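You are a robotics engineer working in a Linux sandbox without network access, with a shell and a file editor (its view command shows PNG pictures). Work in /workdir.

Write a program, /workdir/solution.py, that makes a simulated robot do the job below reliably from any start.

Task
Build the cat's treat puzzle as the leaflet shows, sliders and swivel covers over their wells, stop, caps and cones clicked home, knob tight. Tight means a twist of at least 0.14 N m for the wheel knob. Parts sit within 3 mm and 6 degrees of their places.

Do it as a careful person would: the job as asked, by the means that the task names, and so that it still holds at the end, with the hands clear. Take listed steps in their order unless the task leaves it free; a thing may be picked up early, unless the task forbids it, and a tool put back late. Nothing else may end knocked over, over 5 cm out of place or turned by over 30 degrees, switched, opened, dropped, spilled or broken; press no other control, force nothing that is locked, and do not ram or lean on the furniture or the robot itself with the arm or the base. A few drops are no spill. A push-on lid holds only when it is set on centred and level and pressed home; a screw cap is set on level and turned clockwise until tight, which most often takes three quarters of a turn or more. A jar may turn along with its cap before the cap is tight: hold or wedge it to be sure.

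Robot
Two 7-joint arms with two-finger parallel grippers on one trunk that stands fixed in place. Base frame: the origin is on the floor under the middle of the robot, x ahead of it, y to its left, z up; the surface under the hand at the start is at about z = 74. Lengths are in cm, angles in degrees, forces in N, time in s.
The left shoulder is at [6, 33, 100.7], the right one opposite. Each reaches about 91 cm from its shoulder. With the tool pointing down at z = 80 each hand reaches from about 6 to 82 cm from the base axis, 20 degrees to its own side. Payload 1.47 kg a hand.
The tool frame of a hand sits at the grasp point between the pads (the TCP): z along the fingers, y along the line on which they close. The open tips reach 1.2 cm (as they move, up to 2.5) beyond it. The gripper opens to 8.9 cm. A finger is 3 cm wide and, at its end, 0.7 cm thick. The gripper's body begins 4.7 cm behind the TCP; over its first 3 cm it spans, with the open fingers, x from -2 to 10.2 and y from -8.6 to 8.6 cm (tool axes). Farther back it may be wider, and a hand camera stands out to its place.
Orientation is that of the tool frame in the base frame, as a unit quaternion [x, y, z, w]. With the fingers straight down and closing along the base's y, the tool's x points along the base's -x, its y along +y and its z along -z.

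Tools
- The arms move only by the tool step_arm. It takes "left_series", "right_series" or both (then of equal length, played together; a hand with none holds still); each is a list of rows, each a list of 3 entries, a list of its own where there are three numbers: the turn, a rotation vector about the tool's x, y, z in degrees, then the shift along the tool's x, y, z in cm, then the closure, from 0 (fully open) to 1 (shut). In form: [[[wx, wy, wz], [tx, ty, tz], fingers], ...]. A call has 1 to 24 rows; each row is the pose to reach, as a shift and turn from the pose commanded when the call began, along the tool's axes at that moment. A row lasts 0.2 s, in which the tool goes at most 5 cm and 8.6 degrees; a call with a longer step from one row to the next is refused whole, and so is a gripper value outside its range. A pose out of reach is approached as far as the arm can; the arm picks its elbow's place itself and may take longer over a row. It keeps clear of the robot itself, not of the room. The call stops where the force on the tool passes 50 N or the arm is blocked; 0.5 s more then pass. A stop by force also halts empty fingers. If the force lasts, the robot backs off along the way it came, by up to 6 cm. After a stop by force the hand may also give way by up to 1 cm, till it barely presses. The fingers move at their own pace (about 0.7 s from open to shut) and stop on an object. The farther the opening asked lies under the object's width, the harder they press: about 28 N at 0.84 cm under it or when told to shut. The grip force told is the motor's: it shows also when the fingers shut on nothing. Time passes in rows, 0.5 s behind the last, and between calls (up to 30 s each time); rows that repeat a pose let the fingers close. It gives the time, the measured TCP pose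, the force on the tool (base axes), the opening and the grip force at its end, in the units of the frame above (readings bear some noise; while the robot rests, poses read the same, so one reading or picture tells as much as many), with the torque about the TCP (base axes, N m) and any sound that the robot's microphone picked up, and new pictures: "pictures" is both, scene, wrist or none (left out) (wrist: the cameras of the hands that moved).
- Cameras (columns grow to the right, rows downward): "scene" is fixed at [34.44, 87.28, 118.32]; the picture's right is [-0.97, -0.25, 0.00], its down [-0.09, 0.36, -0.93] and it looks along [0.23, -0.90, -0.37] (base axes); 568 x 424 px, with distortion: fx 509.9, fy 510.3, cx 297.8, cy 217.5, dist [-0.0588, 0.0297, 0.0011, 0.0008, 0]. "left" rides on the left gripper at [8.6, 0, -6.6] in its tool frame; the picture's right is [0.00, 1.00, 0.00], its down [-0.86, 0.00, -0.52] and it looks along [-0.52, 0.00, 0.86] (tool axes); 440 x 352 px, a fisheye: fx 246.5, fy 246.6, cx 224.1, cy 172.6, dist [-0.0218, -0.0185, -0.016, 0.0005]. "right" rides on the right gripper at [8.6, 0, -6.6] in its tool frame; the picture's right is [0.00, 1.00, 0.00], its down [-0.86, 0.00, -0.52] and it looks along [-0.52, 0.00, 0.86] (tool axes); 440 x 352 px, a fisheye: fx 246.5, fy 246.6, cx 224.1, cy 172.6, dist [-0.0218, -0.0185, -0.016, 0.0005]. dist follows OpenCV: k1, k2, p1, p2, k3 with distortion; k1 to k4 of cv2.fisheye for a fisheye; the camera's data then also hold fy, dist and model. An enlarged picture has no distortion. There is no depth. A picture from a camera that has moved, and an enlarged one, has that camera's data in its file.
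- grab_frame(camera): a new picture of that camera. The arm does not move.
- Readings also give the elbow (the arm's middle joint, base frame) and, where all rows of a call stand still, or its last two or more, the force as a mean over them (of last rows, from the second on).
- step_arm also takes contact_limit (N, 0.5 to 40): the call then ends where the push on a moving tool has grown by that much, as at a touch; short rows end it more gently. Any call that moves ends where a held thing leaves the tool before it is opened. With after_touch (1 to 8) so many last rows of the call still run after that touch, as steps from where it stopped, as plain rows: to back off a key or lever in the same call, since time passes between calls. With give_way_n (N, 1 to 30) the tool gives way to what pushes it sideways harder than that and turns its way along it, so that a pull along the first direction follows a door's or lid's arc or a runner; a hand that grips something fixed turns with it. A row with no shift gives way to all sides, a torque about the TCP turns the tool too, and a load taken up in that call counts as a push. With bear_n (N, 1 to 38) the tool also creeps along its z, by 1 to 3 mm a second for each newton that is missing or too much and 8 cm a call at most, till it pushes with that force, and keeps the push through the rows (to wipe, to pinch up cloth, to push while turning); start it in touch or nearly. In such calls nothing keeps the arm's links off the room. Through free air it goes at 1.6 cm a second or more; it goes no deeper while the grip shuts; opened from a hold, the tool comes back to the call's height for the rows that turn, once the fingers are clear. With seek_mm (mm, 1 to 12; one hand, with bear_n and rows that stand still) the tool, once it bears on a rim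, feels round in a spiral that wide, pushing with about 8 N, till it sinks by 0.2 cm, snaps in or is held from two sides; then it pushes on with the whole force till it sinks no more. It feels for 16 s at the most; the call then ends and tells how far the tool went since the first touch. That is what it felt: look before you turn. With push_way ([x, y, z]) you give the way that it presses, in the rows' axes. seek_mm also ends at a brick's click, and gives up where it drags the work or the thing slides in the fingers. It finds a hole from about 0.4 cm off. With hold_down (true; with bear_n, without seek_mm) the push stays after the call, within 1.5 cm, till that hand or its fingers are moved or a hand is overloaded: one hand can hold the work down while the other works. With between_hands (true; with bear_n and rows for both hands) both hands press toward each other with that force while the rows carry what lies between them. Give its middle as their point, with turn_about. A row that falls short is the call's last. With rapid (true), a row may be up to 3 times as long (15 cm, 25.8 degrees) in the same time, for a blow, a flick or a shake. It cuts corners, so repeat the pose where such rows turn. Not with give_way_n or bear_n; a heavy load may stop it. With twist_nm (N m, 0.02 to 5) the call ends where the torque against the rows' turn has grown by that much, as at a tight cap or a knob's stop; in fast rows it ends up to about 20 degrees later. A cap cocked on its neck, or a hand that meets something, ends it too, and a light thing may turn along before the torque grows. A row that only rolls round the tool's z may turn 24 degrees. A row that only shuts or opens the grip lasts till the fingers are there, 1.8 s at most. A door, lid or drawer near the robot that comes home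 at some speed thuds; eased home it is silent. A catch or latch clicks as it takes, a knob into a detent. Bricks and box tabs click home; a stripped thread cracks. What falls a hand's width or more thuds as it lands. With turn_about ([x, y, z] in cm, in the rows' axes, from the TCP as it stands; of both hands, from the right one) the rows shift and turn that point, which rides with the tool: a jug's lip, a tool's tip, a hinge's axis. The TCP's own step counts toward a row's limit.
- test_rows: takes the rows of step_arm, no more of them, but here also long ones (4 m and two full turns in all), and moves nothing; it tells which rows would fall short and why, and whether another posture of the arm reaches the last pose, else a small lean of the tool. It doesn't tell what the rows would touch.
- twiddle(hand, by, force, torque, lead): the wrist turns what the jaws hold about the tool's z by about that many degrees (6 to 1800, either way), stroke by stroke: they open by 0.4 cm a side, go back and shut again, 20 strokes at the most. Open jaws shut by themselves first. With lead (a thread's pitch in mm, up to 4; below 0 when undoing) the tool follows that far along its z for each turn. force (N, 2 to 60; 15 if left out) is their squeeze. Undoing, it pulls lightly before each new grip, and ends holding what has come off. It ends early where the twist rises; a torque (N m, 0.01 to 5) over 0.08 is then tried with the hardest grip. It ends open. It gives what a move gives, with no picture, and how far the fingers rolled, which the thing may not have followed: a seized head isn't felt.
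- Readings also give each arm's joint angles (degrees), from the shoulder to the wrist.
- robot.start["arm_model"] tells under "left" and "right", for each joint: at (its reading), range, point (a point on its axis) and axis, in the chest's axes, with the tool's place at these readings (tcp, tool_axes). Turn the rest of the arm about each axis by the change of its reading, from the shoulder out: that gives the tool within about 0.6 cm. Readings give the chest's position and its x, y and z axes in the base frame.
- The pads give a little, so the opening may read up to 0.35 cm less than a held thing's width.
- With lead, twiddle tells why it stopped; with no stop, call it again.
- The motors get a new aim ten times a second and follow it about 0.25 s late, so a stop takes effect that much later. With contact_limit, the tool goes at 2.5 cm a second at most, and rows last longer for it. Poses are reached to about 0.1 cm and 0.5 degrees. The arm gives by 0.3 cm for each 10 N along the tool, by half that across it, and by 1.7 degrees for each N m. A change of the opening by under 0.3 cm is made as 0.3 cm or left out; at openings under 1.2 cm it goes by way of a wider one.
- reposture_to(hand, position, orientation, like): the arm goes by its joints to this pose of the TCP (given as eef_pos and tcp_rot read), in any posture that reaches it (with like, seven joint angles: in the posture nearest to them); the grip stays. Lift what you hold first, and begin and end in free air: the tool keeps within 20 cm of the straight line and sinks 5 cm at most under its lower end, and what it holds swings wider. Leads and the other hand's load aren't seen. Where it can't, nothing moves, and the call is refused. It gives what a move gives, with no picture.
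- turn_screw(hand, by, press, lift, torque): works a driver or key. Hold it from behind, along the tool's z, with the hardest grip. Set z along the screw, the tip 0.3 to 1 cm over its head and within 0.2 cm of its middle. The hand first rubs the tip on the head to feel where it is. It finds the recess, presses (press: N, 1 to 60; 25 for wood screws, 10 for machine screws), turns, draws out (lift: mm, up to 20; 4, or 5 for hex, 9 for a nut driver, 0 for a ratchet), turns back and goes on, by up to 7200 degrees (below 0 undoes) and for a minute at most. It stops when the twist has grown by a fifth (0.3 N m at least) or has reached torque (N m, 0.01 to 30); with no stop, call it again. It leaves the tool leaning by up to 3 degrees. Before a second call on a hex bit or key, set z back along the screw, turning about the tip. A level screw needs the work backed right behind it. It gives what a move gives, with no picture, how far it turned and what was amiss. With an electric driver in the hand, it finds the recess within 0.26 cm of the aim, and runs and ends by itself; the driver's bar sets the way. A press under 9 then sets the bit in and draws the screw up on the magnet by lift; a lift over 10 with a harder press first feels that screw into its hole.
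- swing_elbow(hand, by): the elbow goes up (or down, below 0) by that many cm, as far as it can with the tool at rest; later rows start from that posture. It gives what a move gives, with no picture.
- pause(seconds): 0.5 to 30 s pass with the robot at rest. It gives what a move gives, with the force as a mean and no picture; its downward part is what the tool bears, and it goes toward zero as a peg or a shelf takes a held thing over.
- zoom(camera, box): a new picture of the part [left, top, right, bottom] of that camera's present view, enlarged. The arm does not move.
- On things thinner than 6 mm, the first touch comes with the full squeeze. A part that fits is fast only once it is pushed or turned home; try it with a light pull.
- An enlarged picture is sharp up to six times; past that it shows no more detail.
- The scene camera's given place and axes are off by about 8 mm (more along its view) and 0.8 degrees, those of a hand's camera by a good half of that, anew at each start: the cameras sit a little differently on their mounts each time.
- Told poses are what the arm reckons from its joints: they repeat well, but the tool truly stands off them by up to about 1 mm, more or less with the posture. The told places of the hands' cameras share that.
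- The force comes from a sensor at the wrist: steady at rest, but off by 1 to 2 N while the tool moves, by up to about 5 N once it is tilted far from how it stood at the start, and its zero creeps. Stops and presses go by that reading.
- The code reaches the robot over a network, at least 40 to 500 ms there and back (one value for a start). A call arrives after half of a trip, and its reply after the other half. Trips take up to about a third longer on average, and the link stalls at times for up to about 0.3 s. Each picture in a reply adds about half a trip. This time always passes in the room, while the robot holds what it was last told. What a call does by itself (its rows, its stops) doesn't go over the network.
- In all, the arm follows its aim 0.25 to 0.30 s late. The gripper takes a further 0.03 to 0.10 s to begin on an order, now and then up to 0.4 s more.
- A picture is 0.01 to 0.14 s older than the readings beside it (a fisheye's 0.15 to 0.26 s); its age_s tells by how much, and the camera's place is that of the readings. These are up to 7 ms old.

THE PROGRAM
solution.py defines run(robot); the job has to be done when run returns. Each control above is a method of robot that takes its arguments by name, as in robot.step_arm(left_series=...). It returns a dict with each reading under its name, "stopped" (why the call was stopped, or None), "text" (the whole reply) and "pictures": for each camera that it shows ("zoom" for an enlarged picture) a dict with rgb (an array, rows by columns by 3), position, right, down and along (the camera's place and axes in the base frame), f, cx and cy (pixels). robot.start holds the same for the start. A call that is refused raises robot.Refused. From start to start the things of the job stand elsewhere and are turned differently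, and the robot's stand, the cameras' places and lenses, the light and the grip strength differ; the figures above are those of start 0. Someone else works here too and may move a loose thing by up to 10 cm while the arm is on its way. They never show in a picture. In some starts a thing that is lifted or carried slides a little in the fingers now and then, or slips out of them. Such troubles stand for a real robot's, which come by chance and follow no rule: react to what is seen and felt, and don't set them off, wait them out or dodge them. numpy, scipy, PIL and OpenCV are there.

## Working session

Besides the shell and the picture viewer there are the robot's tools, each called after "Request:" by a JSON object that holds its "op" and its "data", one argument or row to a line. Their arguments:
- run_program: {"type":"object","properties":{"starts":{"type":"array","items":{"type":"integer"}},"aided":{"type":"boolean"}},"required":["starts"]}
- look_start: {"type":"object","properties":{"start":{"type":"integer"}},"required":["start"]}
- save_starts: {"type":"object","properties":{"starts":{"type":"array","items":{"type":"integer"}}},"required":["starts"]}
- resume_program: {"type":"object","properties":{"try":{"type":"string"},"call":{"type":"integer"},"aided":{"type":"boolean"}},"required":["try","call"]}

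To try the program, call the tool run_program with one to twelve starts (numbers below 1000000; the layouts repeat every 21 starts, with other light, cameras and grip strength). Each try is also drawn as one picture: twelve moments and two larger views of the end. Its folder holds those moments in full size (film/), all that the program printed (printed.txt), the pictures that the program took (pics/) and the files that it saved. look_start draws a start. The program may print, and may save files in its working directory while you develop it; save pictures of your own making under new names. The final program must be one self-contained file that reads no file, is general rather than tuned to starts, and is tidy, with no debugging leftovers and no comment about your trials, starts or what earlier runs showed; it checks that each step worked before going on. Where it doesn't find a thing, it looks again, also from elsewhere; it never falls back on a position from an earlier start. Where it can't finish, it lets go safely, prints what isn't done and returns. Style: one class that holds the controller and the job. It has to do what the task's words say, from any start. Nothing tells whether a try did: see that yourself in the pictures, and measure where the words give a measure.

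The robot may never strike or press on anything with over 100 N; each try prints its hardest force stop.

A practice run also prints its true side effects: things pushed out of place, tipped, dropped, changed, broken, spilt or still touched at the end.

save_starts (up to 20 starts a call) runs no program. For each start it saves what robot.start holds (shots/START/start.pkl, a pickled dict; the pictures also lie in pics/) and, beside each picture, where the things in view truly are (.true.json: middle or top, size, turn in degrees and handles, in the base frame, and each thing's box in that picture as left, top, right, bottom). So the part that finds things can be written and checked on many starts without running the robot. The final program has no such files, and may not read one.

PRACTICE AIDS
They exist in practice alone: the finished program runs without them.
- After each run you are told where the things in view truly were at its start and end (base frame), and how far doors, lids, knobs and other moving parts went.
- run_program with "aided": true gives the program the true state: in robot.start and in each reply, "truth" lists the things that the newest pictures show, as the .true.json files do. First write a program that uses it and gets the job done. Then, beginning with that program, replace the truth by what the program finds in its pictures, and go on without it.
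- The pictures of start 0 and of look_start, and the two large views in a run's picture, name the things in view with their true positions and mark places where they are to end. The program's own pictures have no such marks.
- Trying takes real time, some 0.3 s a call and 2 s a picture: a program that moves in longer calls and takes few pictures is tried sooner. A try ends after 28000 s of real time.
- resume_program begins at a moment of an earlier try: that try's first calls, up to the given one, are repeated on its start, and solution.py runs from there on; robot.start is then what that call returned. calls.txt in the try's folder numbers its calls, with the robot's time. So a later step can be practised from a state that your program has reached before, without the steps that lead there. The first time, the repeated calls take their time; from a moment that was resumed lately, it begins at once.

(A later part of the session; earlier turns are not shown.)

```bash
cd /workdir; sed -n 1,470p dev/job.py
```

```text
class PuzzleBuilder:
    """The controller and the job. A step that meets with trouble raises RuntimeError and is begun anew."""

    def __init__(self, robot):
        self.robot = robot
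        self.state = dict(robot.start)
        self.closure = {hand: 0.0 for hand in HANDS}
        self.shoulder = {hand: np.array(self.state["chest position"]) + robot.start["arm_model"][hand]["point"][1] for hand in HANDS}
        self.mount = {hand: np.eye(4) for hand in HANDS}
        self.lens = {hand: make_view(robot.start["pictures"][hand], self.tool(hand), FULL_GAP, np.eye(4)) for hand in HANDS}
        self.wood = {hand: table_colour([self.lens[hand]]) for hand in HANDS}
        self.table_z = TABLE_Z
        self.board = None  # its pose
        self.bare = None  # chart of the table top
        self.strangers = None  # chart of the heights of all that is not part of the kit
        self.loose = []  # parts with their poses in the base frame
        self.fitted = []  # parts with their poses on the board
        self.held = None  # the part in a hand, with its pose in the tool's frame
        self.missing = None  # a part that is not where it was last known to be
        self.ghosts = []  # supposed parts that a close look did not bear out
        self.aim = None  # the hand at work and the pose that it last made for
        self.bad_aims = []  # those of this step that led to trouble
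        self.clicked = False

    # ------------------------------------------------------------ moving

    def call(self, name, **arguments):
        reply = getattr(self.robot, name)(**arguments)
        self.state.update(reply)
        self.clicked |= any("snap" in line or "click" in line for line in reply["text"].splitlines() if "heard" in line)
        return reply

    def force(self, hand):
        return np.array(self.state[hand + "_contact_force"])

    def torque(self, hand, point):
        """The torque on the tool about a point (N m)."""
        return self.state[hand + "_torque"] + np.cross(self.tool(hand)[:3, 3] - point, self.force(hand)) / 100

    def tool(self, hand):
        return rigid(self.state[hand + "_eef_pos"], Rotation.from_quat(self.state[hand + "_tcp_rot"]).as_matrix())

    def gap(self, hand):
        return float(np.clip(self.state[hand + "_finger_gap"], 0, FULL_GAP))

    def nearest_hand(self, point):
        return min(HANDS, key=lambda hand: norm(point - self.shoulder[hand]))

    def bearing(self, hand, point):
        return azimuth(np.asarray(point)[:2] - self.shoulder[hand][:2])

    def between(self, hand, start, end, step=4.6, turn=8.0):
        """Evenly spaced poses up to `end`, turning the way round that keeps the wrist off its limit."""
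        bearings = [self.bearing(hand, pose[:3, 3]) for pose in (start, end)]
        headings = [bearing + wrap(heading_of(pose) - bearing) for bearing, pose in zip(bearings, (start, end))]
        first, last = (Rotation.from_matrix(rot("z", -heading) @ pose[:3, :3]) for heading, pose in zip(headings, (start, end)))
        lean, swing, shift = (first.inv() * last).as_rotvec(), headings[1] - headings[0], end[:3, 3] - start[:3, 3]
        count = max(1, int(np.ceil(max(norm(shift) / step, np.hypot(swing, np.degrees(norm(lean))) / turn))))
        return [rigid(start[:3, 3] + shift * t, rot("z", headings[0] + swing * t) @ (first * Rotation.from_rotvec(lean * t)).as_matrix())
                for t in np.arange(1, count + 1) / count]

    def rows(self, hand, origin, poses):
        steps = [inv(origin) @ pose for pose in poses]
        return [[Rotation.from_matrix(step[:3, :3]).as_rotvec(degrees=True).tolist(), step[:3, 3].tolist(), self.closure[hand]] for step in steps]

    def play(self, hand, poses, **options):
        """Go through the poses, one a row, until they end or something stops the arm; give why it stopped, if it did."""
        origin = self.tool(hand)
        for first in range(0, len(poses), 24):
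            batch = poses[first:first + 24]
            stopped = self.call("step_arm", **{hand + "_series": self.rows(hand, origin, batch)}, **options)["stopped"]
            if stopped:
                return stopped
            origin = batch[-1]
        return None

    def path(self, hand, targets, step=4.6, settle=1):
        poses = [pose for start, end in zip((self.tool(hand), *targets), targets) for pose in self.between(hand, start, end, step)]
        return poses + poses[-1:] * settle

    def move(self, hand, *targets, step=4.6, settle=1, **options):
        return self.play(hand, self.path(hand, targets, step, settle), **options)

    def sweep(self, hand, *targets):
        """Make a long move in legs; an elbow that swings out sideways, toward the room, is brought up again after each."""
        poses, shoulder = self.path(hand, targets), self.shoulder[hand]
        while poses:
            leg = list(takewhile(lambda pose: pose[:3, 2] @ poses[0][:3, 2] > 0.95, poses))
            stopped, poses = self.move(hand, *leg, settle=0), poses[len(leg):]
            if stopped:
                return stopped
            sideways = rot("z", self.bearing(hand, wrist_of(self.tool(hand), shoulder)))[:, 1]
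            if abs((self.state[hand + "_elbow"] - shoulder) @ sideways) > 10:
                self.call("swing_elbow", hand=hand, by=20)
        return None

    def shift(self, hand, way, **options):
        return self.move(hand, rigid(way) @ self.tool(hand), settle=0, **options)

    def swing(self, hand, point, degrees, way, **options):
        """Turn the tool about the upright line through a point while it shifts."""
        count = 1 + int(max(abs(degrees) / 7.5, norm(way) / 0.5))
        return self.play(hand, [rigid(way * t) @ swung(self.tool(hand), point, degrees * t) for t in np.arange(1, count + 1) / count], **options)

    def set_gap(self, hand, gap, rows=3):
        self.closure[hand] = float(np.clip(1 - gap / FULL_GAP, 0, 1))
        if rows:
            self.play(hand, [self.tool(hand)] * rows)

    def over_everything(self, hand, room, waypoints):
        """The way along the waypoints, lifted just enough to keep the hand and what it holds clear, and its greatest lift."""
        gap = max(self.gap(hand), FULL_GAP * (1 - self.closure[hand]))
        poses = waypoints[:1] + [pose for ends in zip(waypoints, waypoints[1:]) for pose in self.between(hand, *ends, 1.5, 4)]
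        lifts = np.array([-clearance(room, pose, gap, self.shoulder[hand]) for pose in poses]).clip(0)
        if self.held:
            points = np.array([apply(pose @ self.held.pose, self.held.kind.shape.points[::3]) for pose in poses])
            lifts = np.maximum(lifts, (look_up(room.near, points) - points[..., 2]).max(1))
        apart = np.abs(np.subtract.outer(*[np.arange(len(poses))] * 2))
        lifts = (lifts - 1.2 * (apart - 1).clip(0)).max(1)
        kept = sorted({*range(0, len(poses), 2), len(poses) - 1})
        return [raised(poses[i], lifts[i]) for i in kept if i or lifts[0] > 0], lifts.max()

    def cross_to(self, hand, target):
        """Go to a pose over everything that lies in the way, or round it if it is tall; tell whether the tool got there."""
        room, start = self.room(), self.tool(hand)
        room.near = np.maximum(room.far + 0.9, self.table_z + 3.2)
        way, lift = self.over_everything(hand, room, [start, target])
        if lift > 8:
            inner = [rigid((self.shoulder[hand] - pose[:3, 3]) * [0.2, 0.2, 0]) @ pose for pose in (start, target)]
            detour, lower_lift = self.over_everything(hand, room, [start, *inner, target])
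            way = detour if lower_lift < lift - 2 else way
        stopped = self.sweep(hand, *way, target)
        if stopped:
            raise RuntimeError(f"the {hand} arm was {stopped}")
        return norm(self.tool(hand)[:3, 3] - target[:3, 3]) < 0.5 and angle_between(self.tool(hand), target) < 2

    def travel(self, hand, target):
        """Go to a pose with the other arm parked; an arm that has wound itself up starts afresh from its own parking place."""
        self.aim = Record(hand=hand, tool=target)
        self.park(HANDS[hand == "left"])
        _, _, upper_roll, _, fore_roll, wrist_bend, _ = self.state[hand + "_joint angles"]
        if not self.held and (wrist_bend < 5 or abs(fore_roll) > 75 or abs(upper_roll) > 70):
            self.park(hand)
        if not self.cross_to(hand, target):
            self.park(hand)
            if not self.cross_to(hand, target):
                raise RuntimeError(f"the {hand} arm does not get there")

    def park(self, hand):
        """Bring a hand high up to its own side, with the elbow up."""
        tool, spot = self.tool(hand), rigid((36, 40 * SIDE[hand], self.table_z + 34), hand_turn(0, 0))
        if norm(tool[:3, 3] - spot[:3, 3]) < 1:
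            return
        if self.strangers is not None:
            inward = (self.shoulder[hand] - tool[:3, 3]) * [1, 1, 0]
            pull = inward * max(0, 1 - 60 / norm(inward))
            clear = raised(tool, max(0, self.table_z + 13 - tool[2, 3]))
            self.sweep(hand, clear, rigid(pull + UP * max(0, self.table_z + 24 - clear[2, 3])) @ clear, spot)
        for out, up, heading in product((0, 10), (0, 8), (0, 60, -60)):
            with suppress(self.robot.Refused):
                self.call("reposture_to", hand=hand, position=(spot[:3, 3] + (out, 0, up)).tolist(),
                          orientation=Rotation.from_matrix(hand_turn(heading, 0)).as_quat().tolist(), like=[0, -10, 0, 125, 0, 60, 0])
                break
        if norm(self.tool(hand)[:3, 3] - spot[:3, 3]) > 1:
            self.move(hand, spot)

    # ------------------------------------------------------------ looking

    def view(self, hand, picture):
        tool = self.tool(hand)
        view = make_view({**picture, "position": apply(tool, CAMERA)}, tool, self.gap(hand), self.mount[hand])
        view.table = self.wood[hand]
        return view

    def wide_view(self, hand):
        return self.view(hand, self.call("grab_frame", camera=hand)["pictures"][hand])

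    def close_view(self, hand, point, radius):
        """An enlarged picture of the ball of that radius round the point."""
        lens, tool = self.lens[hand], self.tool(hand)
        lens = remounted(Record(**{**vars(lens), "tool": tool, "told": tool @ inv(lens.tool) @ lens.told}), self.mount[hand])
        half = np.clip(radius * pixels_per_cm(lens, point), 37, 170)
        middle = project(lens, point).clip(half, lens.size - 1 - half)
        corners = [int(c) for c in np.r_[middle - half, middle + half]]
        return self.view(hand, self.call("zoom", camera=hand, box=corners)["pictures"]["zoom"])

    def camera_pose(self, hand, point, twist, pitch):
        """The tool's pose that puts the camera at the point, or as near to it as the arm reaches."""
        point = np.array(point, float)
        inward = (self.shoulder[hand] - point) * [1, 1, 0]
        turn = hand_turn(self.bearing(hand, point) + twist, pitch)
        poses = [rigid(point + inward * share - turn @ CAMERA, turn) for share in np.arange(0, 0.5, 0.02)]
        return next((pose for pose in poses if stretch_of(pose, self.shoulder[hand]) < 61), poses[-1])

    def overview(self):
        """Views of the whole table from both hands."""
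        views = {}
        for hand in HANDS:
            self.park(HANDS[hand == "left"])
            self.set_gap(hand, 0, rows=0)
            views[hand] = []
            stations = [(47, 34, 8), (60, 46, 25), (78, 31, 31), (70, 3, 25) if hand == "left" else (48, 4, 8)]
            for x, y, pitch in stations:
                tool = self.tool(hand)
                target = self.camera_pose(hand, (x, y * SIDE[hand], self.table_z + 39), 0, pitch)
                self.move(hand, raised(tool, max(0, self.table_z + 24 - tool[2, 3])), target, settle=2)
                views[hand].append(self.wide_view(hand))
            self.wood[hand] = table_colour(views[hand])
            for view in views[hand]:
                view.table = self.wood[hand]
        return views

    def touch_table(self, hand):
        """Feel the table's height with the shut finger tips, at a bare place."""
        free = cv2.erode(self.bare, disc(5)) > 0
        x, y = GRID[free][norm(GRID[free] - (48, 26 * SIDE[hand]), axis=1).argmin()]
        over = tip_pose((x, y, self.table_z + 2), self.bearing(hand, (x, y)), 0, 0)
        self.move(hand, raised(over, 14), over)
        if self.move(hand, raised(over, -4), step=0.25, settle=0, contact_limit=3):
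            height = self.tool(hand)[2, 3] - tip_depth(0)
        else:
            height = self.table_z
        self.move(hand, raised(over, 16))
        return height

    def calibrate(self, hand, views):
        """Find how the hand's camera sits on its mount, from views of the board at several angles."""
        board_z = self.touch_table(hand) + BOARD_HEIGHT
        for _ in range(3):
            for twist, pitch in ((-75, 25), (-20, 5), (20, 15), (75, 25)):
                self.move(hand, self.camera_pose(hand, self.board[:3, 3] + UP * 26, twist, pitch), settle=2)
                views = views + [self.wide_view(hand)]
            mount, board, agreeing = solve_mount(views, self.board, board_z)
            if agreeing >= max(3, len(views) - 3):
                self.mount[hand], self.board = mount, board
                return board_z - BOARD_HEIGHT
            self.board, views = find_board(views[-2:]), []
        raise RuntimeError(f"the {hand} camera does not show the board well enough")

    def survey(self, sought=None):
        """Look over the whole table: the board, the loose parts and what else stands there."""
        views = self.overview()
        every = views["left"] + views["right"]
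        self.board = raised(find_board(every), self.table_z - TABLE_Z)
        if self.strangers is None:
            self.bare, _ = table_charts(every, self.table_z)
            heights = []
            for hand in HANDS[::-1]:
                self.park(HANDS[hand == "left"])
                heights.append(self.calibrate(hand, views[hand]))
            self.table_z = np.mean(heights)
            every = [remounted(view, self.mount[hand]) for hand in HANDS for view in views[hand]]
        self.take_stock(every, sought)

    def under_board(self):
        return np.uint8(paint(np.zeros(FINE_SIZE), BOARD, self.board)[::2, ::2] > 0)

    def take_stock(self, views, sought):
        """Chart the table anew; parts of the kind that is `sought` may have tumbled."""
        self.board = fit(views, BOARD, self.board, (1, 1, 0.02, 0.01, 0.01, 2), COARSE, blockers=self.blockers()).pose
        bare, pale = table_charts(views, self.table_z)
        self.bare = filled(bare | cv2.dilate(self.under_board(), disc(1.5)))
        found = spots(views, KINDS.values(), self.table_z)
        free = self.bare & (1 - self.under_board())
        self.loose = []
        candidates = [(kind, point) for kind, points in zip(KINDS.values(), found) for point in points[look_up(free, points) > 0][:kind.count + 3]]
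        self.add_parts([examine(view, kind, point, self.table_z, kind.usual, [(BOARD, self.board), *self.blockers()])
                        for kind, point in candidates for view in nearest_views(views, point)[:2]])
        if sought:
            self.seek(views, sought, self.bare)
        known = paint(np.zeros(FINE_SIZE), BOARD, self.board)
        for part in self.loose:
            paint(known, part.kind.shape, part.pose)
        self.strangers = self.table_z + stranger_heights(bare, pale, cv2.dilate(np.uint8(known[::2, ::2] > 0), disc(2)))

    def is_possible(self, part, without=None):
        """Whether a part could rest so: low, and not within the table, the board or a known part."""
        points = apply(inv(self.board) @ part.pose, part.kind.shape.points)
        over_board = (np.abs(points[:, :2]) < np.subtract(BOARD_HALF, 0.3)).all(1)
        rivals = [other for other in self.known_parts() if other is not without]
        return (-0.5 < (points[:, 2] + BOARD_HEIGHT * ~over_board).min() < 3.2
                and all(norm(middle_of(part) - middle_of(other)) > (1.7 if other.kind.colour == part.kind.colour else 1.2) for other in rivals))

    def make_out(self, kind, point, views, without=None):
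        """A loose part near a point: resting on the table as the first view shows it, or else tumbled as all the views do."""
        best = examine(views[0], kind, point, self.table_z, kind.rests, [(BOARD, self.board), *self.blockers()])
        best.score *= self.is_possible(best, without)
        if best.score < 0.85 and len(views) > 1:
            alike = [(part.kind.shape, part.pose) for part in self.known_parts() if part.kind.colour == kind.colour and part is not without]
            other = examine_tumbled(views, kind, point, alike + [(BOARD, self.board)] * (kind.colour == "grey"), [without.pose] if without else [])
            if other.score > best.score + 0.03 and self.is_possible(other, without):
                best = other
                best.pose = raised(best.pose, max(0, self.table_z - apply(best.pose, kind.shape.corners)[:, 2].min()))
        best.views = views[-2:]
        return best

    def known_parts(self):
        return self.loose + [Record(kind=part.kind, pose=self.board @ part.pose) for part in self.fitted]

    def add_parts(self, parts, enough=0.5):
        """Take the likeliest of the parts seen for real ones, as long as the kit has more of their kind."""
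        for part in sorted(parts, key=lambda part: -part.score):
            is_ghost = any(ghost.kind is part.kind and norm(middle_of(part) - middle_of(ghost)) < 1.7 for ghost in self.ghosts)
            if part.score > enough and self.is_short_of(part.kind) and self.is_possible(part) and not is_ghost:
                self.loose.append(part)

    def is_short_of(self, kind):
        return sum(part.kind is kind for part in self.loose + self.fitted) < kind.count

    def seek(self, views, kind, where, last=None):
        """Find the parts of a kind that are not accounted for, however they lie; one may be round where it was `last`."""
        on_board = self.under_board()
        taken = [middle_of(part) for part in self.known_parts() if part.kind.colour == kind.colour]
        rounds = [[point for point in spots(views, [kind], ground)[0] if look_up(chart, point) and all(norm((point - other)[:2]) > 1.3 for other in taken)]
                  for ground, chart in ((self.table_z, where & (1 - on_board)), (self.board[2, 3], where & on_board))]
        rounds = [rounds[0][:kind.count + 3] + rounds[1][:kind.count + 3]]
        if last is not None:
            rounds.append([np.r_[last[:2], self.board[2, 3] + 1], *circle(*last[:2], self.board[2, 3] + 1, 6, 6)])
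        for points in rounds:
            if self.is_short_of(kind):
                nearest = [(point, nearest_views(views, point)[:3]) for point in points]
                self.add_parts([self.make_out(kind, point, near[first:first + 2]) for point, near in nearest for first in range(len(near))], enough=0.62)

    def look_down(self, points, twists):
        """Wide views from high over the points."""
        hand, views = self.nearest_hand(np.mean(points, axis=0)), []
        self.set_gap(hand, 0, rows=0)
        for point, twist in zip(points, twists):
            pose = self.camera_pose(hand, (np.clip(point[0], 42, 72), point[1], self.table_z + 27), twist, 20)
            self.travel(hand, raised(pose, max(0, 2 - clearance(self.room(), pose, 0, self.shoulder[hand]))))
            views.append(self.wide_view(hand))
        return views

    def look_round(self, kind, point):
        """Look for a missing part near a point, from three sides, and chart the table round it anew if it is there."""
        views, count = self.look_down([point + (0, aside, 0) for aside in (-8, 0, 8)], (30, 0, -30)), len(self.loose)
        bare, _ = table_charts(views, self.table_z, dimmest=-1.5)
        self.seek(views, kind, (self.bare | filled(bare)) & (norm(GRID - point[:2], axis=2) < 25), last=point)
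        for part in self.loose[count:]:
            distance = norm(GRID - middle_of(part)[:2], axis=2)
            free = (distance < 8) & (bare > 0) | (distance < kind.shape.radius + 1.5)
            self.strangers[free.repeat(2, 0).repeat(2, 1)] = self.table_z

    def look_over_board(self):
        """Find the board anew from above, and give the views of its two halves."""
        views = self.look_down([apply(self.board, (x, 0, 0)) for x in (-7, 7)], (0, 0))
        results = [fit(views, BOARD, guess, (1, 1, 0.02, 0.01, 0.01, 3), COARSE) for guess in (self.board, raised(find_board(views), self.table_z - TABLE_Z))]
        best = max(results, key=lambda result: result.share * result.seen)
        if best.share > 0.35:
            self.board = best.pose
        else:
            self.survey()
        return views

    def blockers(self, hand=None, without=None):
        """The parts that may hide the board's edges."""
        parts = [(part.kind.shape, self.board @ part.pose) for part in self.fitted if part is not without]
        return parts + ([(self.held.kind.shape, self.held_pose())] if self.held and hand else [])

    def see_board(self, hand, *views):
        """Place the board anew, as it may have been pushed a little; the first view is a wide one."""
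        def from_guess(guess):
            self.board = flat(*guess[:2, 3], self.table_z + BOARD_HEIGHT, azimuth(guess[:3, 0]))
            return fit(views, BOARD, self.board, (0.5, 0.5, 0.08, 0.1, 0.1, 2), blockers=self.blockers(hand))

        before = self.board
        best = from_guess(before)
        if best.share < 0.6:
            guesses = [best_shift(views[0], BOARD, before, 2.5, self.blockers(hand))[1], find_board(views[:1])]
            guesses = [fit(views[:1], BOARD, guess, (1, 1, 0.02, 0.01, 0.01, 3), COARSE).pose for guess in guesses]
            best = max([best, *(from_guess(guess @ flat(0, aside, 0)) for guess in guesses for aside in (0, -0.5, 0.5))], key=lambda result: result.share)
        if best.share < 0.42 or norm((best.pose - before)[:2, 3]) > 3:
            self.board = before
            raise RuntimeError("the board is not where it was")
        self.board = best.pose

    def see_held(self, below=0.0):
        """Measure how the held part really sits in the fingers, from a close view that also shows what lies below it."""
        hand, shape, expected = self.held.hand, self.held.kind.shape, self.held_pose()
        view = self.close_view(hand, apply(expected, shape.centre) - UP * below / 2, shape.radius + 1.5)
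        turns = [(0, 0, -6), (0, 0, 6), (0, -8, 0), (0, 8, 0)]
        best = refit(view, shape, expected, (0.3, 0.1, 0.2, 1, 3, 3), turns, view.tool[:3, :3], enough=0.8)
        if best.share < 0.35:
            raise RuntimeError(f"the {self.held.kind.name} does not sit in the fingers as it should")
        self.held.pose = inv(view.tool) @ best.pose
        return view

    # ------------------------------------------------------------ planning

    def room(self, without=None):
        heights = paint(self.strangers.copy(), BOARD, self.board)
        for shape, pose in self.blockers(without=without) + [(part.kind.shape, part.pose) for part in self.loose if part is not without]:
            paint(heights, shape, pose)
        return make_room(heights)

    def effort(self, hand, tools):
        """The arm's strain at tool poses, with a surcharge for a change of hands and near poses that led to trouble."""
        cost = strain(tools, self.shoulder[hand]) + 0.3 * bool(self.aim and self.aim.hand != hand)
        for aim in self.bad_aims:
            apart = norm((tools - aim.tool)[..., :2, 3], axis=-1) ** 2 / 60 + ((tools - aim.tool)[..., :3, :3] ** 2).sum((-1, -2)) / 0.3
            cost = cost + 4 * np.exp(-apart) * (aim.hand == hand)
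        return cost

    def transfer(self, kind, pose, ends, room, cramped=False):
        """The easiest way for one hand to take a part from its pose to one of the ends (each a list of poses), or None."""
        ways, ends, play = holds(kind, pose, ends[0][0], cramped), np.array(ends), RELEASE_GAP if cramped else APPROACH_GAP
        if not ways:
            return None
        tools = np.array([way.tool for way in ways])
        blind = {"slider": np.abs(tools[:, 0, 1]), "stop": np.abs(tools[:, 0, 1]), "cover": (1 - tools[:, 1, 0]) / 2}
        own = np.array([way.cost for way in ways]) + 0.8 * blind.get(kind.form, 0)
        costs = np.array([(self.effort(hand, pose @ tools) + own)[:, None] + 1.3 * self.effort(hand, ends @ tools[:, None, None]).max(2)
                          for hand in HANDS])
        can_take = {}
        for index in np.argsort(costs, axis=None)[:np.isfinite(costs).sum()]:
            side, number, end = np.unravel_index(index, costs.shape)
            way, shoulder = ways[number], self.shoulder[HANDS[side]]
            if (side, number) not in can_take:
                can_take[side, number] = clearance(room, pose @ way.tool, way.width + play, shoulder) > 0
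            passed = (raised(place, way.fall) @ way.tool for place in ends[end])
            if can_take[side, number] and all(clearance(room, tool, way.width + RELEASE_GAP, shoulder) > 0 for tool in passed):
                return Record(cost=costs[side, number, end], hand=HANDS[side], hold=way.tool, width=way.width, play=play,
                              start=pose, end=raised(ends[end][0], way.fall), final=False)
        return None

    def free_spots(self, room, *poses):
        """Bare places on the table, the handiest first for a part that comes from and goes to these poses."""
        free = (cv2.dilate(room.far, disc(3.5)) < self.table_z + 0.5) & (cv2.erode(self.bare, disc(5)) > 0)
        places = GRID[::10, ::10][free[::10, ::10]]
        cost = 0
        for pose in poses:
            efforts = []
            for shoulder in self.shoulder.values():
                out = norm(places - shoulder[:2], axis=1)
                efforts.append((out - 54).clip(0) / 2 + (42 - out).clip(0) / 2 + max(0, norm(pose[:2, 3] - shoulder[:2]) - 72))
            cost = cost + np.min(efforts, axis=0) + norm(places - pose[:2, 3], axis=1) / 10
        return [flat(x, y, self.table_z) for x, y in places[np.argsort(cost)]]

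    def goals(self, step):
        """The poses in which a part may go in, each with those that it then passes."""
        passed = {"slider": [flat(BAY_X, TRACK_Y, 0), step.pose], "knob": [step.pose @ flat(0, 0, 0, turn) for turn in (0, -22, 22)]}
        return [[self.board @ pose @ flat(0, 0, 0, turn) for pose in passed.get(step.kind.form, [step.pose])]
                for turn in np.arange(0, 360, step.kind.period or 15)]

    def route(self, part, step):
        """The next move for a part: to the board if a hand can, else to a place and pose from where it goes on."""
        kind, room, goals = part.kind, self.room(without=part), self.goals(step)
        plan = tilt_of(part.pose) < 8 and part.pose[2, 3] < self.table_z + 0.9 and self.transfer(kind, part.pose, goals, room)
        if plan:
            plan.final = True
            return plan

        def turned(spot, rest):
            return [[spot @ flat(0, 0, 0, turn) @ rest] for turn in range(0, 360, 15)]

        places, plans, rest = self.free_spots(room, part.pose, goals[0][0]), [], settled(kind, part.pose)
        head_down = kind.wall and tilt_of(rest) > 142
        lying = resting(kind.shape, 90) if head_down else rest
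        righted = resting(kind.shape, max(0, tilt_of(lying) - 90), spin_of(lying))
        for spot in [] if head_down else places[:24]:
            first = self.transfer(kind, part.pose, turned(spot, righted), room)
            second = first and (self.transfer(kind, first.end, goals, room) if tilt_of(righted) < 8 else first)
            plans += [(first.cost + second.cost, first)] if second else []
            if len(plans) == 4:
                break
        starts = [part.pose @ flat(0, 0, 0, spin) for spin in range(0, 360 if head_down else 1, 30)]
        if not is_upright(rest) and min([cost for cost, _ in plans], default=np.inf) > 26:
            for spot in places[:3]:
```

```bash
cd /workdir; sed -n 471,920p dev/job.py
```

```text
                for ends in turned(spot, lying)[::2]:
                    second = self.transfer(kind, ends[0], turned(spot, righted), room)
                    firsts = [self.transfer(kind, start, [ends], room) for start in starts if second]
                    plans += [(first.cost + second.cost + 8, first) for first in firsts if first]
        if not plans:
            room.near = room.heights
            firsts = [self.transfer(kind, start, turned(spot, rest), room, cramped=True) for spot in places[:3] for start in starts]
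            plans = [(first.cost, first) for first in firsts if first]
        if not plans:
            self.ghosts.append(part)
            self.lose(part)
            raise RuntimeError(f"no hand can take the {kind.name} where it lies")
        return min(plans, key=lambda entry: entry[0])[1]

    # ------------------------------------------------------------ handling a part

    def stand_back(self, hand, tool):
        """Go to where the camera has a free view of what lies between the fingers at that pose."""
        turns = [hand_turn(heading_of(tool), np.clip(pitch_of(tool), 0, 50))]
        turns += [hand_turn(self.bearing(hand, tool[:3, 3]), pitch) for pitch in range(0, 51, 10)]
        poses = [rigid(tool[:3, 3], turn) @ rigid((0, 0, -6.5)) for turn in turns]
        self.travel(hand, min(poses, key=lambda pose: max(62.5, stretch_of(pose, self.shoulder[hand]))))

    def inspect(self, hand, part):
        """Measure a loose part's pose from near, and which end of a drum is up."""
        kind, point = part.kind, middle_of(part)
        view = self.close_view(hand, point, kind.shape.radius + 1.2)
        seen = self.make_out(kind, point, [view, *part.views], without=part)
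        if seen.score < 0.62:
            self.ghosts += [part] if part.views else []
            self.lose(part)
            raise RuntimeError(f"the {kind.name} is not where it was")
        if kind.hole and (shows_hole(view, kind, seen.pose) if is_upright(seen.pose) else seen.pose[:3, 2] @ part.pose[:3, 2] < 0):
            seen.pose = seen.pose @ rigid(UP * kind.height, rot("y", 180))
        part.pose, part.score = seen.pose, seen.score

    def forget(self, part):
        self.loose, self.fitted = ([other for other in parts if other is not part] for parts in (self.loose, self.fitted))

    def lose(self, part):
        """Note that a part has to be looked for, round the place where it was."""
        on_board = any(other is part for other in self.fitted)
        self.missing = Record(kind=part.kind, pose=self.board @ part.pose if on_board else part.pose)
        self.forget(part)

    def grasp(self, part, plan):
        hand, tool = plan.hand, plan.start @ plan.hold
        self.set_gap(hand, plan.width + plan.play, rows=0)
        self.travel(hand, raised(tool, 4))
        part.views = []
        if self.move(hand, tool, contact_limit=6):
            raise RuntimeError(f"the fingers met something over the {part.kind.name}")
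        self.set_gap(hand, 0, rows=4)
        if not -0.45 < self.gap(hand) - plan.width < 0.25:
            raise RuntimeError(f"the fingers did not close on the {part.kind.name}")
        self.forget(part)
        self.held = Record(kind=part.kind, hand=hand, width=plan.width, pose=inv(plan.hold), lay=plan.start, step=None, zero=None)
        self.clicked = False

    def pick(self, part, step):
        """Take a loose part in the hold that its next move needs, and give the plan for that move."""
        plan = self.route(part, step)
        for _ in range(3):
            hand, tool = plan.hand, plan.start @ plan.hold
            self.set_gap(hand, plan.width + 2 * APPROACH_GAP, rows=0)
            self.stand_back(hand, tool)
            self.inspect(hand, part)
            plan = self.route(part, step)
            if plan.hand == hand and norm((plan.start @ plan.hold - tool)[:3, 3]) < 3.5:
                break
        self.grasp(part, plan)
        self.shift(plan.hand, UP * 1.5, step=0.8)
        self.check_hold()
        return plan

    def check_hold(self):
        if abs(self.gap(self.held.hand) - self.held.width) > 0.6:
            raise RuntimeError(f"the {self.held.kind.name} has slipped from the fingers")

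    def held_pose(self):
        return self.tool(self.held.hand) @ self.held.pose

    def push(self):
        """The force on the held part."""
        return self.force(self.held.hand) - self.held.zero

    def release(self):
        """Open the fingers, note where the part is left, and rise clear."""
        held, pose, self.held = self.held, self.held_pose(), None
        if held.step:
            self.fitted.append(Record(kind=held.kind, pose=inv(self.board) @ pose, step=held.step, hand=held.hand,
                                      hold=inv(held.pose), fast=self.clicked or not held.step.rests_at))
        else:
            self.loose.append(Record(kind=held.kind, pose=pose, score=1.0, views=[]))
        self.set_gap(held.hand, held.width + RELEASE_GAP)
        self.shift(held.hand, UP * 4, step=1.5)

    def set_down(self, end, by_sight=True):
        """Put the held part on the table, to be taken anew."""
        hand = self.held.hand
        self.travel(hand, raised(end, 3.5) @ inv(self.held.pose))
        self.check_hold()
        if by_sight:
            self.see_held()
        self.move(hand, raised(end, 0.8) @ inv(self.held.pose), settle=0, contact_limit=5)
        self.move(hand, raised(end, -0.6) @ inv(self.held.pose), step=0.15, settle=0, contact_limit=3)
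        self.check_hold()
        if (self.held_pose() - end)[2, 3] > 1.2:
            in_the_way = norm(GRID - end[:2, 3], axis=2).repeat(2, 0).repeat(2, 1) < 4
            self.strangers[in_the_way] = self.strangers[in_the_way].clip(self.table_z + 3, None)
            raise RuntimeError(f"something lies where the {self.held.kind.name} was to be put down")
        self.release()

    def put_aside(self):
        """Put the held part on a free place, the same way up as it lay before."""
        hand, held, room = self.held.hand, self.held, self.room()
        self.shift(hand, UP * 4, step=1.0, contact_limit=15)
        rest = settled(held.kind, held.lay)
        ends = np.array([spot @ flat(0, 0, 0, turn) @ rest for spot in self.free_spots(room, self.tool(hand))[:40] for turn in range(0, 360, 30)])
        costs = self.effort(hand, ends @ inv(held.pose)) + np.arange(len(ends)) / 100
        for end in ends[np.argsort(costs)[:np.isfinite(costs).sum()]]:
            if clearance(room, raised(end, 1) @ inv(held.pose), held.width + RELEASE_GAP, self.shoulder[hand]) > 0:
                return self.set_down(end, by_sight=False)
        raise RuntimeError(f"there is no room to put the {held.kind.name} down")

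    # ------------------------------------------------------------ fitting a part

    def align(self, place, height):
        """Look at the held part and the board, bring the one to that height over a pose on the other, and give by how much it was off."""
        hand, corners = self.held.hand, self.held.kind.shape.corners
        self.check_hold()
        close = self.see_held(height)
        self.see_board(hand, self.wide_view(hand), close)
        goal = self.board @ raised(place, height)
        room = self.room()
        room.near = room.heights
        if clearance(room, self.board @ place @ inv(self.held.pose), self.held.width + RELEASE_GAP, self.shoulder[hand]) < -0.35:
            raise RuntimeError(f"the fingers would be in the way of the {self.held.kind.name}")
        miss = norm((apply(goal, corners) - apply(self.held_pose(), corners))[:, :2], axis=1).max()
        if miss > 1.5:
            self.travel(hand, raised(goal, 1) @ inv(self.held.pose))
        elif self.move(hand, goal @ inv(self.held.pose), contact_limit=8):
            raise RuntimeError(f"something is in the way of the {self.held.kind.name}")
        return miss

    def lower(self, step, place):
        """Lower the held part onto a pose on the board, giving way sideways where it catches.

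        Gives whether it went in, and how far beside its middle (along the board's y) it met the board.
        """
        hand = self.held.hand

        def left():
            return (inv(self.board) @ self.held_pose())[2, 3] - place[2, 3] - step.rests_at

        def roll():
            return self.torque(hand, self.held_pose()[:3, 3]) @ self.board[:3, 0]

        self.held.zero, unloaded = self.force(hand), roll()
        for _ in range(7):
            if self.push()[2] < 1.5:
                self.shift(hand, -UP * (left() + 0.7), step=0.2, contact_limit=4)
                aim = self.tool(hand)[:3, 3]
            self.check_hold()
            if self.push()[2] > step.kind.bears or left() < 0.22 and step.kind.form != "knob":
                break
            way = self.push() * [0.02, 0.02, 0] - UP * 0.2
            self.shift(hand, way)
            aim = aim + way
        beside = 100 * (roll() - unloaded) / max(self.push()[2], 3)
        if norm(self.push()) > 2:
            self.shift(hand, self.tool(hand)[:3, 3] - aim)
        return left() < 0.22, beside

    def insert(self, step, place):
        """Put the held part in at a pose on the board; if it does not go in, try off the rail that it met, or close by."""
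        hand, height = self.held.hand, step.entry - place[2, 3] + 0.5
        self.travel(hand, self.board @ raised(place, height + 1.1) @ inv(self.held.pose))
        self.align(place, height)
        offset = np.zeros(3)
        for next_offset in 0.12 * np.array([(0, 0, 0), (0, 1, 0), (0, -1, 0), (1, 0, 0), (-1, 0, 0), (0, 0, 0)]):
            aim = rigid(offset) @ place
            for _ in range(4):
                if self.align(aim, height) < 0.15:
                    break
            went_in, beside = self.lower(step, aim)
            if went_in:
                self.held.step = step
                return
            on_rail = step.kind.form in ("slider", "stop") and abs(beside) > 1
            offset = np.array([next_offset[0], offset[1] - 0.09 * np.sign(beside), 0]) if on_rail else next_offset
            self.move(hand, self.board @ raised(rigid(offset) @ place, height) @ inv(self.held.pose), step=0.5)
        raise RuntimeError(f"the {step.kind.name} does not go in")

    def grip_anew(self):
        """Let the held part settle on the board, and take it again."""
        self.set_gap(self.held.hand, self.held.width + RELEASE_GAP, rows=2)
        self.held.zero = self.force(self.held.hand)
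        self.set_gap(self.held.hand, 0)
        self.check_hold()

    def guide(self, step):
        """Move the held part along its track or about its pin to its place, flat on the board and giving way where it rubs."""
        hand, goal, slides = self.held.hand, self.board @ step.pose, step.kind.form == "slider"
        along, stuck = self.board[:3, 0] * slides, True
        for _ in range(10):
            if stuck:
                self.grip_anew()
            self.shift(hand, (self.push() - along * (self.push() @ along)) * GIVE - UP * 0.04 * stuck)
            pose = self.held_pose()
            way = along * (along @ (goal - pose)[:3, 3])
            turn = 0 if slides else wrap(azimuth(goal[:3, 0]) - azimuth(pose[:3, 0]))
            share = 1 / max(1, norm(way) / 5.5, abs(turn) / 15)
            stuck = bool(self.swing(hand, apply(pose, step.kind.pivot), turn * share, way * share, contact_limit=4.5))
            if share == 1 and not stuck:
                return
        raise RuntimeError(f"the {step.kind.name} sticks")

    def press(self, part):
        """Press a part from above with the shut finger tips, ever harder and without a sideways push, until it clicks."""
        hand, tool = part.hand, self.board @ part.pose @ part.hold
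        over = tip_pose(apply(self.board @ part.step.pose, UP * (part.kind.height + 1)), heading_of(tool), pitch_of(tool), 0, inset=0.1)
        if norm((self.tool(hand) - over)[:2, 3]) > 2:
            self.travel(hand, raised(over, 3))
        self.shift(hand, UP * max(0, over[2, 3] + 0.5 - self.tool(hand)[2, 3]))
        self.set_gap(hand, 0)
        self.move(hand, over)
        zero, sunk, self.clicked = self.force(hand), np.zeros(3), False
        down = -UP - 0.25 * rot("z", self.bearing(hand, over[:3, 3]))[:, 0]  # the arm gives outward as well as upward
        self.shift(hand, -UP * 1.5, step=0.15, contact_limit=4)
        for _ in range(12):
            push = self.force(hand) - zero
            if self.clicked or push[2] > 45.5:
                break
            way = push * [0.02, 0.02, 0] + down * min(0.5, (48 - push[2]) / 28)
            sunk += way
            if self.shift(hand, way, step=0.2):
                sunk[:] = 0
                break
        self.move(hand, rigid(-sunk) @ self.tool(hand), rigid(2 * UP - sunk) @ self.tool(hand), step=0.7)
        part.fast = self.clicked
        if not part.fast:
            raise RuntimeError(f"the {part.kind.name} does not click home")

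    def stroke_ends(self, axis):
        """How far the hand can turn the held knob either way."""
        hand, room, start, shoulder = self.held.hand, self.room(), self.tool(self.held.hand), self.shoulder[self.held.hand]

        def is_easy(pose):
            return strain(pose, shoulder) < 1.5 + 2 * strain(start, shoulder) and clearance(room, raised(pose, -0.9), 4, shoulder) > -0.3

        ends = []
        for way in (1, -1):
            poses = list(takewhile(is_easy, (swung(start, axis, way * angle) for angle in range(6, 73, 6))))
            while poses and "every row is in reach" not in self.call("test_rows", **{hand + "_series": self.rows(hand, start, poses)})["text"]:
                poses = poses[:-2]
            ends.append(6 * way * len(poses))
        return ends

    def screw(self):
        """Turn the held knob clockwise about its upright axis, stroke by stroke, until its twist shows that it is tight."""
        hand, centre = self.held.hand, self.held.pose[:3, 3] * [1, 0, 1]

        def axis():
            return apply(self.tool(hand), centre)

        first, last = self.stroke_ends(axis())
        self.held.zero, zero = self.force(hand), self.torque(hand, axis())[2]
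        self.shift(hand, -UP * 0.12)
        angle, turned, twists = 0, 0, [0, 0]
        while turned < 9 * 360 and first > last:
            if angle <= last:
                self.set_gap(hand, self.held.width + 1, rows=2)
                self.swing(hand, axis(), first - angle, np.zeros(3))
                angle, self.held.zero, zero = first, self.force(hand), self.torque(hand, axis())[2]
                self.set_gap(hand, 0)
            turn = min(angle - last, 30 if twists[-1] < 0.07 else max(1.5, 100 * (TIGHT + 0.03 - twists[-1])))
            push = self.push() * [1, 1, 0]
            relief = push * GIVE * max(0, 1 - 2 / (norm(push) + 1e-9))
            self.swing(hand, axis(), -turn, relief - UP * turn * THREAD_PITCH / 360)
            self.check_hold()
            angle, turned = angle - turn, turned + turn
            twists.append(self.torque(hand, axis())[2] - zero)
            if min(twists[-2:]) > TIGHT:
                self.clicked = True
                return
        raise RuntimeError("the knob does not get tight")

    def locate(self, view, part):
        """Measure a fitted part's pose on the board, and tell whether it shows there."""
        blockers = [(BOARD, self.board), *self.blockers(without=part)]
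        height = part.step.pose[2, 3] + part.step.rests_at * (not part.fast)
        start = self.board @ flat(*part.pose[:2, 3], height, azimuth(part.pose[:3, 0]))
        sigma = (0.4, 0.4, 0.05 if part.fast else 0.3, 0.5, 0.5, 5)
        result = refit(view, part.kind.shape, start, sigma, [(0, 0, -8), (0, 0, 8)], blockers=blockers, enough=0.7)
        if result.share > 0.45:
            part.pose = inv(self.board) @ result.pose
        return result.share > 0.45

    def look_at(self, part):
        """Measure a fitted part from near; if it is not there, see whether it has moved along its track or about its pin."""
        hand, kind, goal = part.hand, part.kind, part.step.pose
        self.set_gap(hand, 7, rows=0)
        self.stand_back(hand, self.board @ part.pose @ part.hold)
        close = self.close_view(hand, apply(self.board @ part.pose, kind.shape.centre), kind.shape.radius + 1.5)
        wide = self.wide_view(hand)
        self.see_board(hand, wide, close)
        if self.locate(close, part):
            return
        ways = {"slider": [flat(x, TRACK_Y, 0) for x in np.arange(-12, BAY_X + 0.5, 0.5)],
                "cover": [swung(goal, apply(goal, kind.pivot), turn) for turn in range(0, 360, 8)]}.get(kind.form, [goal])
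        matches = [colour_match(wide, kind, self.board @ pose, self.blockers(without=part)) for pose in ways]
        if max(matches) > 0.5:
            part.pose = ways[np.argmax(matches)]
        else:
            self.lose(part)
        raise RuntimeError(f"the {kind.name} is not where it was left")

    def take_again(self, part):
        """Take hold of a fitted part so that it can be brought to its place or turned."""
        pose = self.board @ part.pose
        ways = min(self.goals(part.step), key=lambda ways: angle_between(ways[0], pose))
        plan = self.transfer(part.kind, pose, [ways[part.kind.form == "slider":]], self.room(without=part))
        if not plan:
            raise RuntimeError(f"no hand can take the {part.kind.name} on the board")
        self.grasp(part, plan)
        self.held.step = part.step

    # ------------------------------------------------------------ the job

    def fetch(self, step):
        """Get a part for the step into a hand, upright and held so that it can go in, and give its pose on the board."""
        kind = step.kind
        for _ in range(8):
            if not any(part.kind is kind for part in self.loose):
                self.survey(sought=kind if self.strangers is not None else None)
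            parts = [part for part in self.loose if part.kind is kind]
            if not parts:
                self.ghosts = []
                break
            plan = self.pick(max(parts, key=lambda part: part.score + is_upright(part.pose) + 2 * look_up(self.under_board(), middle_of(part))), step)
            if plan.final:
                return inv(self.board) @ plan.end
            self.set_down(plan.end)
        raise RuntimeError(f"no {kind.name} could be fetched")

    def fitted_part(self, step):
        return next((part for part in self.fitted if part.step is step), None)

    def finish_held(self, step):
        if step.kind.form == "knob":
            self.screw()
        elif step.kind.form == "slider" or not is_in_place(step, inv(self.board) @ self.held_pose()) and step.kind.form == "cover":
            self.guide(step)
        self.release()

    def carry_out(self, step):
        """Fit a part and make it fast, then look at it and set it right until it sits as it should."""
        if not self.fitted_part(step):
            self.insert(step, self.fetch(step))
            self.finish_held(step)
            if not self.fitted_part(step).fast:
                self.press(self.fitted_part(step))
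        for _ in range(4):
            part = self.fitted_part(step)
            self.look_at(part)
            placed = is_in_place(step, part.pose)
            if placed and part.fast:
                return
            if step.kind.form in ("slider", "cover") or placed and step.kind.form == "knob":
                self.take_again(part)
                self.finish_held(step)
            elif placed:
                self.press(part)
        if step.kind.form not in ("slider", "cover") and not (part.fast and step.rests_at):
            self.lose(part)
        raise RuntimeError(f"the {step.kind.name} is not in its place")

    def let_go(self):
        """Get the hands empty and clear."""
        if self.held:
            self.call("pause", seconds=1)
            if self.held.step:
                self.release()
            elif self.gap(self.held.hand) > 0.3:
                self.put_aside()
            else:
                self.missing, self.held = Record(kind=self.held.kind, pose=self.held_pose()), None
        for hand in HANDS:
            if self.tool(hand)[2, 3] < self.table_z + 9:
                if self.closure[hand] == 1 and self.gap(hand) > 0.3:
                    self.set_gap(hand, self.gap(hand) + RELEASE_GAP)
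                self.shift(hand, UP * 4, step=1.5)

    def recover(self, step, thorough):
        """After a trouble, let go and look again at whatever may have changed."""
        aim = self.aim
        self.let_go()
        if self.strangers is None:
            return
        if aim and look_up(cv2.dilate(self.under_board(), disc(4)), aim.tool[:3, 3]) and not self.missing:
            self.look_over_board()
        if self.missing:
            self.look_round(self.missing.kind, middle_of(self.missing))
            thorough |= self.is_short_of(self.missing.kind)
            self.missing = None
        if thorough:
            self.survey(sought=step.kind)

    def do(self, step):
        """Carry out one step of the leaflet, beginning anew after each trouble; tell whether it is done."""
        self.bad_aims = []
        for attempt in range(8):
            try:
                if attempt:
                    self.recover(step, thorough=attempt == 4)
                self.carry_out(step)
                return True
            except (RuntimeError, ValueError, self.robot.Refused) as trouble:
                print(f"Trouble with the {step.kind.name}: {trouble}.")
                self.bad_aims += [self.aim] if self.aim else []
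        return False

    def review(self):
        """Look over the built puzzle from above, and give the steps whose parts do not show in their places."""
        views = self.look_over_board()
        self.see_board(None, *views)
        parts = map(self.fitted_part, STEPS)
        return [part.step for part in parts if not (self.locate(views[int(part.step.pose[0, 3] > 0)], part) and is_in_place(part.step, part.pose))]

    def build(self):
        for hand in HANDS:
            self.park(hand)
        undone = list(dropwhile(self.do, STEPS))
        if not undone:
            doubtful = STEPS
            with suppress(RuntimeError, ValueError, self.robot.Refused):
                doubtful = self.review()
            undone = [step for step in doubtful if not self.do(step)]
        with suppress(RuntimeError, ValueError, self.robot.Refused):
            self.let_go()
        for hand in HANDS:
            self.park(hand)
        print("Not done: " + ", ".join(step.kind.name for step in undone) if undone else "The puzzle is built.")
```

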